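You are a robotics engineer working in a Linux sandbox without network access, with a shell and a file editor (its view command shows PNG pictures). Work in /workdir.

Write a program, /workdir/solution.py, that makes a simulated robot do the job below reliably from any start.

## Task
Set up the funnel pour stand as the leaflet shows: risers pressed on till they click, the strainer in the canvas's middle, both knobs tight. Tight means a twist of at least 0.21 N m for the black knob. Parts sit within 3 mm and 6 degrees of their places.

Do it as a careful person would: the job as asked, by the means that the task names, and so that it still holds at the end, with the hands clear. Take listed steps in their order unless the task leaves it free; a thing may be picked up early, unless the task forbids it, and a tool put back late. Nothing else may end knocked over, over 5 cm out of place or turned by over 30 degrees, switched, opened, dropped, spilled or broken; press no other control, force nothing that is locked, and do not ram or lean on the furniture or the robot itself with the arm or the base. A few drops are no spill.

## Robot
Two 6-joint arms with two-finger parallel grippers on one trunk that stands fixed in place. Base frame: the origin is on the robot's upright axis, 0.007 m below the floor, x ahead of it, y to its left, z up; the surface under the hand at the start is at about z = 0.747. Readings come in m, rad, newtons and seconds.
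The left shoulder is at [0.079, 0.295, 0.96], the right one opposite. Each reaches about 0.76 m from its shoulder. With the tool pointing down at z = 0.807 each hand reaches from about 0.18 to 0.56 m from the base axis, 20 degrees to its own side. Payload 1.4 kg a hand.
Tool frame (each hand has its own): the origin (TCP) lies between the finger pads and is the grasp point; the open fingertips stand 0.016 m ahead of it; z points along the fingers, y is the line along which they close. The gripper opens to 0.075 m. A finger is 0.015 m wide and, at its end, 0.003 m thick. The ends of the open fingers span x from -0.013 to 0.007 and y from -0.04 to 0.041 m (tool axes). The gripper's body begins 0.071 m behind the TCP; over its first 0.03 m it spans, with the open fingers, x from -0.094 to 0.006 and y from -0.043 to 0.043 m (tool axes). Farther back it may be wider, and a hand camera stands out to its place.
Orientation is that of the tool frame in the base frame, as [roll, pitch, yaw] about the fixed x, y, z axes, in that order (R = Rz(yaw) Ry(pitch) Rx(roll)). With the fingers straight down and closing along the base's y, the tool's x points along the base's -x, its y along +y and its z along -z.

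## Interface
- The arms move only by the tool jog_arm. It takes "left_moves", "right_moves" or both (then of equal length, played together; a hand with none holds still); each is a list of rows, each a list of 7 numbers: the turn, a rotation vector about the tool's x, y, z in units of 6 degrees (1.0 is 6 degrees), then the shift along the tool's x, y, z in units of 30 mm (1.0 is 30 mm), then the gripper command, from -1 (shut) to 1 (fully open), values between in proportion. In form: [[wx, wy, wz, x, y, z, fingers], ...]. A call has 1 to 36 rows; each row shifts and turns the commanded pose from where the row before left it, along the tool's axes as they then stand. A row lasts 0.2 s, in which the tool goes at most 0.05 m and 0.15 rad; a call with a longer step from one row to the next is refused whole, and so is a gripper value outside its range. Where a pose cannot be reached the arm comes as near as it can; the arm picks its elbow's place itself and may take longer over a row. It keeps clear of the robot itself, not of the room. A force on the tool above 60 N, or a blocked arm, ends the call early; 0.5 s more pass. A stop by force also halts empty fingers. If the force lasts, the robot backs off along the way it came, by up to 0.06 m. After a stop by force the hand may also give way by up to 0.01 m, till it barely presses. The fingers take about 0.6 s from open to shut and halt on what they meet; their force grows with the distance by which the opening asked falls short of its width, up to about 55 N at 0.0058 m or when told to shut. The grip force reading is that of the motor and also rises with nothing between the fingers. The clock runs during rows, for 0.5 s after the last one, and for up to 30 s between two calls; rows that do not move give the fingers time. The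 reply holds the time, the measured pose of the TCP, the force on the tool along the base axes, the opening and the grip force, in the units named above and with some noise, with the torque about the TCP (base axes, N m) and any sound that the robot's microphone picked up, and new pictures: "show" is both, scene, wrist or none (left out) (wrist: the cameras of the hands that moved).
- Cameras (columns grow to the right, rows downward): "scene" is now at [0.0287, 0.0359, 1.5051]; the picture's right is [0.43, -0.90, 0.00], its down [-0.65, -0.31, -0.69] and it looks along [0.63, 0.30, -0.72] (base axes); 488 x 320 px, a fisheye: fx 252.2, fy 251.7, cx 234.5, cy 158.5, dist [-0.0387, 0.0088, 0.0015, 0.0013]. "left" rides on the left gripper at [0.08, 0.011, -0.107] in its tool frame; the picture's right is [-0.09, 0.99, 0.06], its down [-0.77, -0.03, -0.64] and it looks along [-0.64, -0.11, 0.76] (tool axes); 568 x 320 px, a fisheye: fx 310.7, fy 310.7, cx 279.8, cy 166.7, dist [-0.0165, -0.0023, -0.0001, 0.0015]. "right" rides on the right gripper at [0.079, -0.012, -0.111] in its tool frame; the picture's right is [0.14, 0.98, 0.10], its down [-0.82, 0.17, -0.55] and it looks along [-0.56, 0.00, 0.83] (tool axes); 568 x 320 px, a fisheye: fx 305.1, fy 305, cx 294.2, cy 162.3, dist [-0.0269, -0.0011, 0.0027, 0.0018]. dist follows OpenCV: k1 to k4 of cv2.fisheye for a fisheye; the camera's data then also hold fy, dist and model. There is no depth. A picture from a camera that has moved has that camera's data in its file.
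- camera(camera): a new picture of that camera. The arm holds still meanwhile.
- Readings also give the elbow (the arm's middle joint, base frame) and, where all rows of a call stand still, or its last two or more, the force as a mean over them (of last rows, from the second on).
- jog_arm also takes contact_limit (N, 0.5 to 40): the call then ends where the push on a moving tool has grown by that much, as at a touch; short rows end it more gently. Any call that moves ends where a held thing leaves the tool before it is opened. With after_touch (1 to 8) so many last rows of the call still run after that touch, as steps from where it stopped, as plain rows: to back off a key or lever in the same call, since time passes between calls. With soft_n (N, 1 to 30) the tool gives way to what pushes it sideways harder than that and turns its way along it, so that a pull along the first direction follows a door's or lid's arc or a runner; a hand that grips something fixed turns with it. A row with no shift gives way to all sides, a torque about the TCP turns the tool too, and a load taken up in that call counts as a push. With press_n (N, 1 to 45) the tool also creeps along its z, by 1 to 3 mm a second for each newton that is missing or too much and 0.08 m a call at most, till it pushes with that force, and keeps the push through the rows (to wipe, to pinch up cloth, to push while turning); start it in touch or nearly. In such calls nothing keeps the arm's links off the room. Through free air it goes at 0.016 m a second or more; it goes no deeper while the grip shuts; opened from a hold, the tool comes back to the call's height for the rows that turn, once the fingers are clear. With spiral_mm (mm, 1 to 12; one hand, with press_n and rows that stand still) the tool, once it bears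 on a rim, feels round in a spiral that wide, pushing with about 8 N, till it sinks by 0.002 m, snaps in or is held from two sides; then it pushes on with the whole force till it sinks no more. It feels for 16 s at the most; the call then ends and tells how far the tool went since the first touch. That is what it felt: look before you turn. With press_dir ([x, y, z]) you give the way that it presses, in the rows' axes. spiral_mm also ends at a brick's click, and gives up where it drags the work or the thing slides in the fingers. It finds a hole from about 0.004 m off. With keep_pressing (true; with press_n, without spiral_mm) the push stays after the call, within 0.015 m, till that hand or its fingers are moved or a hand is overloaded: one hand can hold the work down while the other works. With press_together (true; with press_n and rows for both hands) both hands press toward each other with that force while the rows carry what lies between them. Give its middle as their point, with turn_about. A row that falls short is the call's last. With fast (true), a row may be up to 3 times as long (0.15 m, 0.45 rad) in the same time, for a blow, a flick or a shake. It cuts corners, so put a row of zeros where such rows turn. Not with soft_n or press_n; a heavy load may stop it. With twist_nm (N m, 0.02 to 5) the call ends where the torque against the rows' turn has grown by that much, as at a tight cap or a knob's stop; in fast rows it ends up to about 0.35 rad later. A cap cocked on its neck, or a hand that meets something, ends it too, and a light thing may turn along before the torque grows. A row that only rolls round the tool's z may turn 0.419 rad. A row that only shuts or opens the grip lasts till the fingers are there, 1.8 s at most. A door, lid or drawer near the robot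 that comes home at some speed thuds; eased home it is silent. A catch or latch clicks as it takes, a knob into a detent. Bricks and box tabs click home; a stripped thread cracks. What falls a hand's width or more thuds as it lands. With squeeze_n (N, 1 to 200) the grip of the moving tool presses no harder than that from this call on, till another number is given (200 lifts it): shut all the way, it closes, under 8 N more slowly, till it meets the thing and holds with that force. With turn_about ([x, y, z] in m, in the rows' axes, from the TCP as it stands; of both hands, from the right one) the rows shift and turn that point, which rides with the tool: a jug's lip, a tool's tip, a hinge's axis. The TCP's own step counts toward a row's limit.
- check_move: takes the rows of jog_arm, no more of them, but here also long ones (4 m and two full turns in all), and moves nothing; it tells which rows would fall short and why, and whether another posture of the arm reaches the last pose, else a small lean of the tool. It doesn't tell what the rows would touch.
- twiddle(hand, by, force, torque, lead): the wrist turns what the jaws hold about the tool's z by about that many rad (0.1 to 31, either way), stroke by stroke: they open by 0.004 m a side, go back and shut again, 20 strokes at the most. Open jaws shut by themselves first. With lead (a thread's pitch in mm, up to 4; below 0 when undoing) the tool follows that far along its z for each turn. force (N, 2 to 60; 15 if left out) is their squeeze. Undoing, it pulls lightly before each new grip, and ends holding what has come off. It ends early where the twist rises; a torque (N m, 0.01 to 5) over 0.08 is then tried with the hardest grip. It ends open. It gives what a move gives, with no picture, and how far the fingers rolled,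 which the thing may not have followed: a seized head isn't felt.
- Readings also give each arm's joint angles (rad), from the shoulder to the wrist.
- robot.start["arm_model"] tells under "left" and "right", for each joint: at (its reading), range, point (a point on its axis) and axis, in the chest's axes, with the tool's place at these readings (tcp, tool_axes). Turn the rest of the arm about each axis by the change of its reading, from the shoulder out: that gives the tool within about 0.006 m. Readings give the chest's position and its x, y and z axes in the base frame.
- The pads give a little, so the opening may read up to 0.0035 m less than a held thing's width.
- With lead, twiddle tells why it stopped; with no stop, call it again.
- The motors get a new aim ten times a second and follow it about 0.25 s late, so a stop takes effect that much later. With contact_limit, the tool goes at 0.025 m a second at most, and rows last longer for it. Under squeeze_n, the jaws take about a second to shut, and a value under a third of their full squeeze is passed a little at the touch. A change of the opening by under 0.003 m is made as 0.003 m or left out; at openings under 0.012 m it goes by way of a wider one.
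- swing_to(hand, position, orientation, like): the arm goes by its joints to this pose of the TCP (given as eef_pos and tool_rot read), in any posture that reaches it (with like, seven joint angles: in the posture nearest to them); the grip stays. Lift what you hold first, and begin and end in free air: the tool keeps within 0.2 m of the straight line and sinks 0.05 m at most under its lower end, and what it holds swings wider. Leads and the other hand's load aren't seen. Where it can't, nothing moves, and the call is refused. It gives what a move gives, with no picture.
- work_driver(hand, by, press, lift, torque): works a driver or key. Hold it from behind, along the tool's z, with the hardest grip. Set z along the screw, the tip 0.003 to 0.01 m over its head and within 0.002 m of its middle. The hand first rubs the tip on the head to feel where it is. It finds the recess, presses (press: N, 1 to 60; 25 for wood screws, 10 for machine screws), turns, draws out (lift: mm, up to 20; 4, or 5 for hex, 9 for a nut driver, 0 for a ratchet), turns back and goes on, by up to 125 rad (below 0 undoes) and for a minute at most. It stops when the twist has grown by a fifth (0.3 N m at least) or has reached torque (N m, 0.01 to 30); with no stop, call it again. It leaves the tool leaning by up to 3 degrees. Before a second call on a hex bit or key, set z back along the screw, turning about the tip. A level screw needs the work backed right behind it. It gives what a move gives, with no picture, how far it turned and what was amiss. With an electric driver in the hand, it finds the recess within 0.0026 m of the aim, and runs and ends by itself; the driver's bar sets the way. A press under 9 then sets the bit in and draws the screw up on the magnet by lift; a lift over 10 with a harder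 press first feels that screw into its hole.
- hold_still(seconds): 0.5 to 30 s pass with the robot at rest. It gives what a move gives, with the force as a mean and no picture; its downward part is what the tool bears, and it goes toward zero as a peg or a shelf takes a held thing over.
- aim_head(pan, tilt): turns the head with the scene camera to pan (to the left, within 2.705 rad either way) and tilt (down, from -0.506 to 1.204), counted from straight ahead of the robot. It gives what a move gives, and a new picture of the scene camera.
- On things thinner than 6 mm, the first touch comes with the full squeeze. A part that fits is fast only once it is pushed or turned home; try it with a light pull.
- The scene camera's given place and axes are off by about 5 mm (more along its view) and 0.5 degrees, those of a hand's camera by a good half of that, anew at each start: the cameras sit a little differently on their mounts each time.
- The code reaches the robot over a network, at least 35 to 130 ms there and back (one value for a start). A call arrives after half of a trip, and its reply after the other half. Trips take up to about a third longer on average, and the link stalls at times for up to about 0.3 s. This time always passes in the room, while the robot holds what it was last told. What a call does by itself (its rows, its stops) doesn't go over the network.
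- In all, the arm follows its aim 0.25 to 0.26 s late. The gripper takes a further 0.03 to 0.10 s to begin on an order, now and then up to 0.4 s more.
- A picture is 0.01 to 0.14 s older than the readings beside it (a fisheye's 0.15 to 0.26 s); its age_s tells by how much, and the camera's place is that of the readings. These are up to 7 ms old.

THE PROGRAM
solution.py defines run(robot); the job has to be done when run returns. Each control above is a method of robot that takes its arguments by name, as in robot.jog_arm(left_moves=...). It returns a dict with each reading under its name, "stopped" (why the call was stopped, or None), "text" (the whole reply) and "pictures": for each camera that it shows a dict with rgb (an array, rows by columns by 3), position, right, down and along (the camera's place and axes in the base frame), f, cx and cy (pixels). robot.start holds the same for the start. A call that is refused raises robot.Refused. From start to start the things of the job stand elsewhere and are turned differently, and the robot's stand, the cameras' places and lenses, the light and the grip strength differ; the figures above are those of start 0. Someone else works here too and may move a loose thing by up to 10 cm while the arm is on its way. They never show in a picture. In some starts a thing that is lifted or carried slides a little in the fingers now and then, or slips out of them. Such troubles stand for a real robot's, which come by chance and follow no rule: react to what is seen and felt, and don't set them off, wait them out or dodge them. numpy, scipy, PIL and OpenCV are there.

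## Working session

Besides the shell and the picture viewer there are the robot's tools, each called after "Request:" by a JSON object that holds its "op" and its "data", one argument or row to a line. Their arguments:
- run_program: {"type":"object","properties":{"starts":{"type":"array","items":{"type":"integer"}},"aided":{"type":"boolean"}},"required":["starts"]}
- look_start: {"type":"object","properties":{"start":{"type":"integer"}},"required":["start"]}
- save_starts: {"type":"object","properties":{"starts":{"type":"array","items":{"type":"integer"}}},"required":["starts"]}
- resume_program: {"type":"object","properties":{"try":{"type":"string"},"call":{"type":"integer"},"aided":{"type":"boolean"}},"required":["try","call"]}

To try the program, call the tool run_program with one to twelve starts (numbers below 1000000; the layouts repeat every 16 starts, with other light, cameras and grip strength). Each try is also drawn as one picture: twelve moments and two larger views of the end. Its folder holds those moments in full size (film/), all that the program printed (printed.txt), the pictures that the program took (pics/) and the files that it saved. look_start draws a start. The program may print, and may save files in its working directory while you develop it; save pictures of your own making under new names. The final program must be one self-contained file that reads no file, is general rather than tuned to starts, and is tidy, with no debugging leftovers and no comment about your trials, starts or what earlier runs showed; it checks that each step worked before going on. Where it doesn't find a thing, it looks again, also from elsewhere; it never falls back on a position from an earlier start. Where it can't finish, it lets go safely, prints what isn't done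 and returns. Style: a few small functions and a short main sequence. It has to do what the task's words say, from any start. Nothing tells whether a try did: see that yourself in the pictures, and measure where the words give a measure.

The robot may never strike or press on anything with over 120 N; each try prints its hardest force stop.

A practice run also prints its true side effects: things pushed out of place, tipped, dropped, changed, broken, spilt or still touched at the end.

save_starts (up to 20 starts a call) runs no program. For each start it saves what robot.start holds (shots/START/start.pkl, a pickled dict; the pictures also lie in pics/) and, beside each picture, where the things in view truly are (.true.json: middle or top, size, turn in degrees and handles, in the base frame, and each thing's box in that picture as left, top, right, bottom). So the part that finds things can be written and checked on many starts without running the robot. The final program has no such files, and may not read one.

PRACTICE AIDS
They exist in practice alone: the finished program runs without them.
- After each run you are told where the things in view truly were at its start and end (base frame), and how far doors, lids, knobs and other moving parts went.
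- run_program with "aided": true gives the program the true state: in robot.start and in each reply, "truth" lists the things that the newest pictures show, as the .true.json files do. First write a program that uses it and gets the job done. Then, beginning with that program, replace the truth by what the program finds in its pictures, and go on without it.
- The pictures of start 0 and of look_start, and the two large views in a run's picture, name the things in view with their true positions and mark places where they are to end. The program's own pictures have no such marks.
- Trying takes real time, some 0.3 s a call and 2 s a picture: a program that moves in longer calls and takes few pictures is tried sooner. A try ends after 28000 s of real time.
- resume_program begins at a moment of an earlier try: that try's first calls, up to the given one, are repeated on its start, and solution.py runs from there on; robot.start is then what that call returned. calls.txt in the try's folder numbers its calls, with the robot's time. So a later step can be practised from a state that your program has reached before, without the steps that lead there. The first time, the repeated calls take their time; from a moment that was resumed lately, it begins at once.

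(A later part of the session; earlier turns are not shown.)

```bash
cd /workdir && wc -l src/* && cat src/a_geom.py src/b_view.py
```

```text
  191 src/a_geom.py
  230 src/b_view.py
  163 src/c_models.py
  268 src/d_arm.py
  266 src/e_bench.py
   97 src/f_plan.py
  232 src/g_hands.py
  279 src/h_steps.py
   96 src/i_main.py
 1822 total
import itertools
from contextlib import suppress
from functools import partial

import cv2
import numpy as np
from scipy.ndimage import maximum_filter
from scipy.optimize import least_squares
from scipy.spatial import ConvexHull
from scipy.spatial.transform import Rotation

cv2.setNumThreads(1)
MM, DEG = 0.001, np.pi / 180
X, Y, Z = np.eye(3)
norm, inv = np.linalg.norm, np.linalg.inv


# ---------------------------------------------------------------- poses

def unit(v):
    return v / np.maximum(norm(v, axis=-1, keepdims=True), 1e-12)


def shift(*offset):
    T = np.eye(4)
    T[:3, 3] = np.ravel(offset)
    return T


def turn(rotvec):
    T = np.eye(4)
    T[:3, :3] = cv2.Rodrigues(np.asarray(rotvec, float))[0]
    return T


def spin(axis, angles):
    """Turns about one axis, for one angle or an array of them."""
    K = np.zeros((4, 4))
    K[:3, :3] = np.cross(np.eye(3), axis)
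    angles = np.asarray(angles)[..., None, None]
    return np.eye(4) + np.sin(angles) * K + (1 - np.cos(angles)) * (K @ K)


def rotvec(T):
    R = T[:3, :3]
    if np.trace(R) > 2.9999:
        return np.array([R[2, 1] - R[1, 2], R[0, 2] - R[2, 0], R[1, 0] - R[0, 1]]) / 2
    return cv2.Rodrigues(np.ascontiguousarray(R))[0].ravel()


def frame(x, y, z, origin=(0, 0, 0)):
    return np.vstack([np.column_stack([x, y, z, origin]), [0, 0, 0, 1]])


def apply(T, points):
    return points @ np.swapaxes(T[..., :3, :3], -1, -2) + (T[:3, 3] if T.ndim == 2 else T[..., None, :3, 3])


def nudged(T, step):
    """T shifted by step[:3] and turned about its own origin by step[3:], both in the outer axes."""
    out = turn(step[3:]) @ T
    out[:3, 3] = T[:3, 3] + step[:3]
    return out


def gap(A, B):
    """The step that nudges A onto B."""
    return np.concatenate([B[:3, 3] - A[:3, 3], rotvec(B[:3, :3] @ A[:3, :3].T)])


def nearest(poses, T):
    return poses[norm(poses - T, axis=(1, 2)).argmin()]


def heading(T):
    """The turn about the vertical that a nearly upright pose has."""
    return spin(Z, np.arctan2(T[1, 0], T[0, 0]))


def angle(a, b):
    return np.arccos(np.clip(unit(a) @ unit(b), -1, 1))


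# ---------------------------------------------------------------- shapes (given in mm)

def box(x, y, z):
    """Corners of a box; each argument is a (low, high) pair or a half width."""
    spans = [(-s, s) if np.isscalar(s) else s for s in (x, y, z)]
    return np.array(list(itertools.product(*spans)), float)


def ring(radius, z, x=0.0, y=0.0, sides=24):
    a = (np.arange(sides) + 0.5) * 2 * np.pi / sides
    return np.column_stack([x + radius * np.cos(a), y + radius * np.sin(a), np.full(sides, z)])


def hole(radius, z, facing=Z, **where):
    rim = ring(radius, z, **where)
    return np.vstack([rim, rim[:1]]), facing


def lathe(*profile, **where):
    return np.vstack([ring(radius, z, **where) for radius, z in profile])


class Shape:
    """A union of convex pieces. Marks are lines (points, outward normal) on it, which count `bold` times; open shells hide nothing."""

    def __init__(self, pieces, marks=(), shells=(), step=4.0, bold=1):
        self.pieces, self.marks, self.planes, edges = pieces, marks, [], []
        for points in [*pieces, *shells]:
            hull = ConvexHull(points)
            self.planes.append(np.unique(hull.equations.round(4), axis=0) * [1, 1, 1, MM])
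            normals = hull.equations[:, :3]
            for face, (corners, others) in enumerate(zip(hull.simplices, hull.neighbors)):
                for k, other in enumerate(others):
                    if other > face and normals[face] @ normals[other] < 0.99999:
                        a, b = points[np.delete(corners, k)]
                        edges.append((a, b, normals[face], normals[other], normals[face] @ normals[other] < 0.6))
        del self.planes[len(pieces):]
        for line, normal in marks:
            edges += [(a, b, normal, normal, True) for a, b in zip(line, line[1:])]
        rows = []
        for a, b, first, second, sharp in edges:
            n = int(np.ceil(norm(b - a) / step - 0.01))
            rows += [[*(a + (b - a) * (i + 0.5) / n) * MM, *(b - a) / n * MM, *first, *second, sharp] for i in range(n)]
        self.points, self.tangents, self.first, self.second, sharp = np.hsplit(np.array(rows), [3, 6, 9, 12])
        self.sharp = sharp[:, 0] > 0
        self.tangents[(self.first == self.second).all(axis=1)] *= bold
        self.corners = np.vstack([*pieces, *shells, *(line for line, _ in marks)]) * MM
        self.centre = (self.corners.max(axis=0) + self.corners.min(axis=0)) / 2
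        self.half = np.ptp(self.corners, axis=0) / 2
        self.radius = norm(self.corners - self.centre, axis=1).max()

    def distance(self, points):
        """Roughly how far each point lies outside."""
        return np.min([(points @ p[:, :3].T + p[:, 3]).max(axis=1) for p in self.planes], axis=0)

    def bottom(self, pose):
        return apply(pose, self.corners)[:, 2].min()

    def hides(self, points, eye, grow=-0.3 * MM):
        out = np.zeros(len(points), bool)
        near = norm(np.cross(unit(points - eye), self.centre - eye), axis=1) < self.radius + 2 * MM
        for p in self.planes if near.any() else ():
            rate = (eye - points[near]) @ p[:, :3].T + 1e-12
            t = (grow - points[near] @ p[:, :3].T - p[:, 3]) / rate
            out[near] |= np.where(rate < 0, t, 0).max(axis=1, initial=0) < np.where(rate > 0, t, 1).min(axis=1, initial=1)
        return out

    def facing(self, eye):
        first, second = (((eye - self.points) * n).sum(axis=1) > 0 for n in (self.first, self.second))
        return np.flatnonzero((first != second) | (self.sharp & first))

    def outline(self, eye):
        """Indices of the edge samples that show from a place."""
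        index = self.facing(eye)
        return index[~self.hides(self.points[index], eye)]


def hidden(obstacles, points, eye):
    """Which points the obstacles (shape, pose) hide from a place."""
    out = np.zeros(len(points), bool)
    for shape, pose in obstacles:
        back = inv(pose)
        out[~out] = shape.hides(apply(back, points[~out]), apply(back, eye), 1.0 * MM)
    return out


def distance(obstacles, points, reach):
    """How far points lie from the nearest obstacle, up to reach."""
    room = np.full(points.shape[:-1], reach)
    x, y, z = np.ascontiguousarray(np.moveaxis(points, -1, 0))
    for shape, pose in obstacles:
        centre, half = apply(pose, shape.centre), abs(pose[:3, :3]) @ shape.half
        near = (abs(x - centre[0]) - half[0] < room) & (abs(y - centre[1]) - half[1] < room) & (z - centre[2] - half[2] < room)
        room[near] = np.minimum(room[near], shape.distance(apply(inv(pose), points[near])))
    return room


def clearance(balls, obstacles, reach, floor=0.0):
    """The room, up to reach, around each of some balls (centres, radii)."""
    centres, radii = balls
    return np.minimum(distance(obstacles, centres, radii + reach), centres[..., 2] - floor) - radii


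def joined(parts, shells=()):
    """One shape made of several (shape, pose)."""
    pieces = [apply(pose, piece * MM) / MM for shape, pose in parts for piece in shape.pieces]
    marks = [(apply(pose, line * MM) / MM, pose[:3, :3] @ normal) for shape, pose in parts for line, normal in shape.marks]
    return Shape(pieces, marks, shells)
# ---------------------------------------------------------------- pictures

RESTING = [0.01, 0.01, 0.004, 0.012, 0.012, 0.2]  # how far a thing on the table may differ from a guess
OPPONENT = np.array([[0.33, 0.33, 0.33], [1.0, -1.0, 0.0], [0.4, 0.4, -0.8]], np.float32)


def gradients(rgb):
    smooth, level = cv2.GaussianBlur(rgb, (0, 0), 0.8), cv2.GaussianBlur(rgb, (0, 0), 5) + 20
    return [cv2.transform(cv2.Sobel(smooth, -1, a, 1 - a, scale=0.125) / level, OPPONENT) for a in (1, 0)]


def edginess(gx, gy, nx, ny):
    """From 0 to 1: how clearly the gradients show an edge across a normal."""
    across, along = (np.sqrt(np.einsum("ijk,ijk->ij", g, g)) for g in (gx * nx + gy * ny, gx * ny - gy * nx))
    strength = np.maximum(across - 0.7 * along, 0)
    return strength / (strength + 0.03)


def tint(rgb):
    """Redness, yellowness and brightness, as logarithms."""
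    r, g, b = np.moveaxis(np.log(rgb + 12), -1, 0)
    return np.stack([r - g, (r + g) / 2 - b, np.max([r, g, b], axis=0)], axis=-1)


class View:
    """One picture, with its lens, the camera's pose and the things (shape, pose) that may block it."""

    def __init__(self, picture):
        self.rgb = np.ascontiguousarray(picture["rgb"][..., :3], np.float32)
        self.size = np.array(self.rgb.shape[1::-1])
        self.focal = np.array([picture["f"], picture.get("fy", picture["f"])])
        self.centre = np.array([picture["cx"], picture["cy"]])
        self.lens = np.r_[np.asarray(picture["dist"])[::-1], 1.0]
        self.pose = frame(picture["right"], picture["down"], picture["along"], picture["position"])
        self.blockers, self.others = [], []
        self.gradients = gradients(self.rgb)

    def pixels(self, local):
        r = np.maximum(np.hypot(local[..., 0], local[..., 1]), 1e-9)
        theta = np.minimum(np.arctan2(r, local[..., 2]), 1.5)
        return local[..., :2] * (theta * np.polyval(self.lens, theta ** 2) / r)[..., None] * self.focal + self.centre

    def project(self, points):
        return self.pixels(apply(inv(self.pose), points))

    def rays(self, pixels):
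        flat = (np.asarray(pixels, float) - self.centre) / self.focal
        theta = bent = norm(flat, axis=-1, keepdims=True)
        for _ in range(5):
            theta = bent / np.polyval(self.lens, theta ** 2)
        return np.concatenate([unit(flat) * np.sin(theta), np.cos(theta)], axis=-1) @ self.pose[:3, :3].T

    def on_level(self, pixels, z):
        rays = self.rays(pixels)
        return self.pose[:3, 3] + rays * (z - self.pose[2, 3]) / np.minimum(rays[..., 2:], -1e-3)

    def sample(self, image, pixels):
        grid = np.asarray(pixels, np.float32)
        out = cv2.remap(image, grid.reshape(len(grid), -1, 2), None, cv2.INTER_LINEAR, borderMode=cv2.BORDER_REPLICATE)
        return out.reshape(grid.shape[:-1] + image.shape[2:])

    def shows(self, points):
        uv = self.project(points)
        clear = ((uv > 3) & (uv < self.size - 4)).all(axis=1) & (norm((uv - self.centre) / self.focal, axis=1) < 0.98)
        clear[clear] = ~hidden(self.blockers + self.others, points[clear], self.pose[:3, 3])
        return clear

    def outline(self, shape, pose):
        """The shape's visible edge samples: own points, pixels, normals in the picture and lengths."""
        index = shape.outline(apply(inv(pose), self.pose[:3, 3]))
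        index = index[self.shows(apply(pose, shape.points[index]))]
        points, half = shape.points[index], shape.tangents[index] / 2
        a, uv, b = self.project(apply(pose, np.array([points - half, points, points + half])))
        return points, uv, unit(b - a) @ [[0, 1], [-1, 0]], np.minimum(norm(b - a, axis=1), 6)

    def edginess(self, pixels, normals):
        """Edginess across each sample's normal, at pixels given as samples by places."""
        return edginess(*(self.sample(g, pixels) for g in self.gradients), *normals.T.astype(np.float32)[..., None, None])


class Edges:
    """The edges that a picture offers near a shape's outline, and how a pose agrees with them."""

    def __init__(self, view, shape, pose, reach):
        self.view = view
        self.points, self.uv, self.normals, self.length = view.outline(shape, pose)
        steps = np.arange(-reach - 1, reach + 2)
        e = np.zeros((0, len(steps)))
        if len(self.uv):
            e = view.edginess(self.uv[:, None] + self.normals[:, None] * steps[:, None], self.normals)
        before, here, after = e[:, :-2], e[:, 1:-1], e[:, 2:]
        self.strength = np.where((here >= before) & (here > after), np.maximum(here - 0.12, 0), 0)
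        self.offsets = steps[1:-1] + np.clip((after - before) / (4 * here - 2 * before - 2 * after + 1e-6), -0.5, 0.5)

    def travel(self, local_pose):
        return ((self.view.pixels(apply(local_pose, self.points)) - self.uv) * self.normals).sum(axis=1)

    def match(self, travel, width):
        """For each sample: how far off its likeliest edge lies (pixels), and that edge's weight."""
        miss = self.offsets - travel[:, None]
        weight = self.strength * np.exp(-0.5 * (miss / width) ** 2)
        rows, best = np.arange(len(miss)), weight.argmax(axis=1)
        return miss[rows, best], weight[rows, best]


def fit(views, shape, pose, slack, prior=None, widths=(5, 2.5, 1.3)):
    """Fits a shape's edges to pictures. slack is the prior pose's uncertainty: three shifts and three turns, or six such steps.

    Returns the pose, a score from 0 to 1 and the information matrix that the pictures gave."""
    prior = pose if prior is None else prior
    stiffness = inv(slack.T @ slack if np.ndim(slack) == 2 else np.diag(np.square(slack)))
    for width in widths:
        found = [Edges(view, shape, pose, int(2 * width + 2)) for view in views]
        for _ in range(4):
            info, pull, score, total = np.zeros((6, 6)), np.zeros(6), 0.0, 10.0
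            trials = [pose] + [nudged(pose, 1e-5 * e) for e in np.eye(6)]
            for edges in found:
                back = inv(edges.view.pose)
                travel = np.array([edges.travel(back @ T) for T in trials])
                slope = (travel[1:] - travel[0]) / 1e-5
                miss, weight = edges.match(travel[0], width)
                weighted = slope * weight * edges.length / (6 * width ** 2)
                info, pull = info + weighted @ slope.T, pull + weighted @ miss
                score, total = score + weight @ edges.length, total + edges.length.sum()
            pose = nudged(pose, np.linalg.solve(info + stiffness, pull + stiffness @ gap(pose, prior)))
    return pose, score / total, info


def slide(view, shape, pose, reach, count=1):
    """The best shifts of the shape's outline over the picture, as turns about the camera."""
    _, uv, normals, length = view.outline(shape, pose)
    if len(uv) < 8:
        return [np.eye(4)]
    keep = slice(None, None, 1 + len(uv) // 200)
    uv, normals, length = uv[keep], normals[keep], length[keep]
    eye, rays = view.pose[:3, 3], view.rays(uv)
    middle = unit(rays.mean(axis=0))
    first = unit(np.cross(middle, view.pose[:3, 0]))
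    axes = np.array([first, np.cross(middle, first)]) / view.focal[0]
    flow = np.stack([view.project(eye + rays + np.cross(axis, rays)) - uv for axis in axes], axis=1)
    steps = np.arange(-(reach // 2), reach // 2 + 1) * 2.0
    grid = np.stack(np.meshgrid(steps, steps), axis=-1).reshape(-1, 2)
    score = (length @ view.edginess(uv[:, None] + grid @ flow, normals)).reshape(len(steps), -1).astype(np.float32)
    peaks = np.where(score >= cv2.dilate(score, np.ones((5, 5))), score, 0).ravel()
    return [shift(eye) @ turn(grid[i] @ axes) @ shift(-eye) for i in np.argsort(-peaks)[:count]]


def likeness(view, colour, table, points):
    """From 0 to 1: how much the picture at these points has a colour (low and high tints) and not the table's."""
    seen = tint(view.sample(view.rgb, view.project(points)))
    relative = seen - table[2] * Z
    alike = np.exp(-0.5 * (((relative - relative.clip(*colour)) / [0.08, 0.1, 0.15]) ** 2).sum(axis=-1))
    if colour is not WOOD:
        alike *= 1 - np.exp(-0.5 * (((seen - table) / [0.08, 0.1, 0.4]) ** 2).sum(axis=-1))
    return np.where(view.shows(points.reshape(-1, 3)).reshape(alike.shape), alike, 0.1).astype(np.float32)


def sweep(view, shape, poses, span, coloured):
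    """Slides a shape's outline at each pose over a top view of the table. Returns the best matches as (score, pose)."""
    eye = view.pose[:3, 3]
    middle = np.r_[poses[0][:2, 3], apply(poses[0], shape.points)[:, 2].mean()]
    cell = max(0.8 * norm(middle - eye) / view.focal[0], min(shape.radius / 22, 0.004))
    (nx, ny), rim = (np.array(span) / cell).astype(int), int(1.8 * shape.radius / cell)
    plane = middle + np.moveaxis(np.mgrid[-nx - rim:nx + rim + 1, -ny - rim:ny + rim + 1, 0:1][..., 0], 0, -1) * cell
    shown = view.shows(plane.reshape(-1, 3)).reshape(plane.shape[:2])
    gy, gx = gradients(view.sample(cv2.GaussianBlur(view.rgb, (0, 0), 0.4 * cell * view.focal[0] / norm(middle - eye)), view.project(plane)))
    edges = [np.where(shown, edginess(gx, gy, *np.float32([np.sin(a), -np.cos(a)])), 0.2) for a in np.arange(12) * np.pi / 12]
    alike, scores = coloured(plane), []
    for pose in poses:
        index = shape.outline(apply(inv(pose), eye))
        ends = apply(pose, shape.points[index] + np.multiply.outer([-0.5, 0.5], shape.tangents[index])) - eye
        a, b = (ends * (middle[2] - eye[2]) / ends[..., 2:] + eye - middle)[..., :2] / cell
        length = np.cumsum(norm(b - a, axis=1))
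        even = np.searchsorted(length, np.linspace(0, length[-1], 64))
        places, ways = ((a + b)[even] / 2).clip(-rim, rim), np.round(np.arctan2(*(b - a)[even].T[::-1]) * 12 / np.pi).astype(int) % 12
        inside = 0.55 * places[::4] + 0.45 * places.mean(axis=0)
        outline = sum(edges[k][i:i + 2 * nx + 1, j:j + 2 * ny + 1] for k, (i, j) in zip(ways, places.round().astype(int) + rim))
        colour = sum(alike[i:i + 2 * nx + 1, j:j + 2 * ny + 1] for i, j in inside.round().astype(int) + rim)
        scores.append(outline * np.sqrt(colour))
    scores = np.array(scores)
    peaks = np.argwhere(scores >= np.maximum(maximum_filter(scores, 7, mode="wrap"), 0.7 * scores.max()))
    peaks = peaks[np.argsort(-scores[tuple(peaks.T)])[:5]]
    return [(scores[k, i, j], shift((i - nx) * cell, (j - ny) * cell, 0) @ poses[k]) for k, i, j in peaks]


def search(view, thing, centre, span):
    """The likeliest resting pose of a thing within span (x, y) of a point on the table, and its score."""
    kind, best = thing.kind, (0.0, None)
    around = centre + np.mgrid[-1:1:15j, -1:1:15j, 0:1].reshape(3, -1).T * (np.r_[span, 0] + kind.shape.radius)
    around = around[view.shows(around)]
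    if len(around) < 10:
        return best
    coloured = partial(likeness, view, thing.colour, np.median(tint(view.sample(view.rgb, view.project(around))), axis=0))
    matches = []
    for rest in kind.rests:
        yaws = np.arange(0, 360 // kind.sides if abs(rest[2, 2]) > 0.99 else 360, 7.5 if kind.shape.radius < 0.1 else 3) * DEG
        odds = 1.0 if rest is kind.rests[0] else 0.88
        matches += [(odds * score, odds, pose) for score, pose in sweep(view, kind.shape, shift(centre) @ spin(Z, yaws) @ rest, span, coloured)]
    for _, odds, start in sorted(matches, key=lambda match: -match[0])[:7]:
        if kind.shape.half[2] * norm(start[:2, 3] - centre[:2]) > 2 * MM * (view.pose[2, 3] - centre[2]):  # a tall thing looks different there
            start = sweep(view, kind.shape, start[None], (0.02, 0.02), coloured)[0][1]
        pose, score, _ = fit([view], kind.shape, start, RESTING, widths=(3, 2, 1.3))
        inside = apply(pose, 0.55 * kind.shape.points + 0.45 * kind.shape.points.mean(axis=0))
        best = max(best, (odds * score * np.sqrt(coloured(inside).mean()), pose), key=lambda found: found[0])
    return best


def stud_first(view, thing, pose):
    """Turns a post's pose end for end where the picture shows its stud at the other end."""
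    def evidence(pose):
        stud = apply(pose, np.outer([0.133, 0.136, 0.139], Z))
        sight, before = unit(view.pose[:3, 3] - stud[1]), 0 if thing.pose is None else 0.04 * thing.pose[:3, 2] @ pose[:3, 2]
        if not (view.shows(stud).all() and -0.55 < sight @ pose[:3, 2] < 0.7):
            return before
        across = np.outer([-0.008, 0, 0.008], unit(np.cross(sight, pose[:3, 2])))
        left, middle, right = tint(view.sample(view.rgb, view.project(stud + across[:, None]))).mean(axis=1) * [2, 1.5, 1]
        return before + min(norm(middle - left), norm(middle - right)) - 0.22

    return max(pose, pose @ shift(POST_LENGTH * MM * Z) @ spin(X, np.pi), key=evidence) if thing.kind is POST else pose


def best_of(fits):
    return max(fits, key=lambda found: found[1])


def track(view, shape, pose, slack, reach, spread=(0, 0, 0, 0, 0, 0)):
    """Fits a shape that lies within reach pixels of a pose, or of poses spread around it. Returns pose and score."""
    starts = [nudged(pose, np.array(step)) for step in itertools.product(*({-s, 0, s} for s in spread))]
    return best_of(fit([view], shape, move @ start, slack, start)[:2]
                   for start in starts for move in [np.eye(4), *slide(view, shape, start, reach, 2)])
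```

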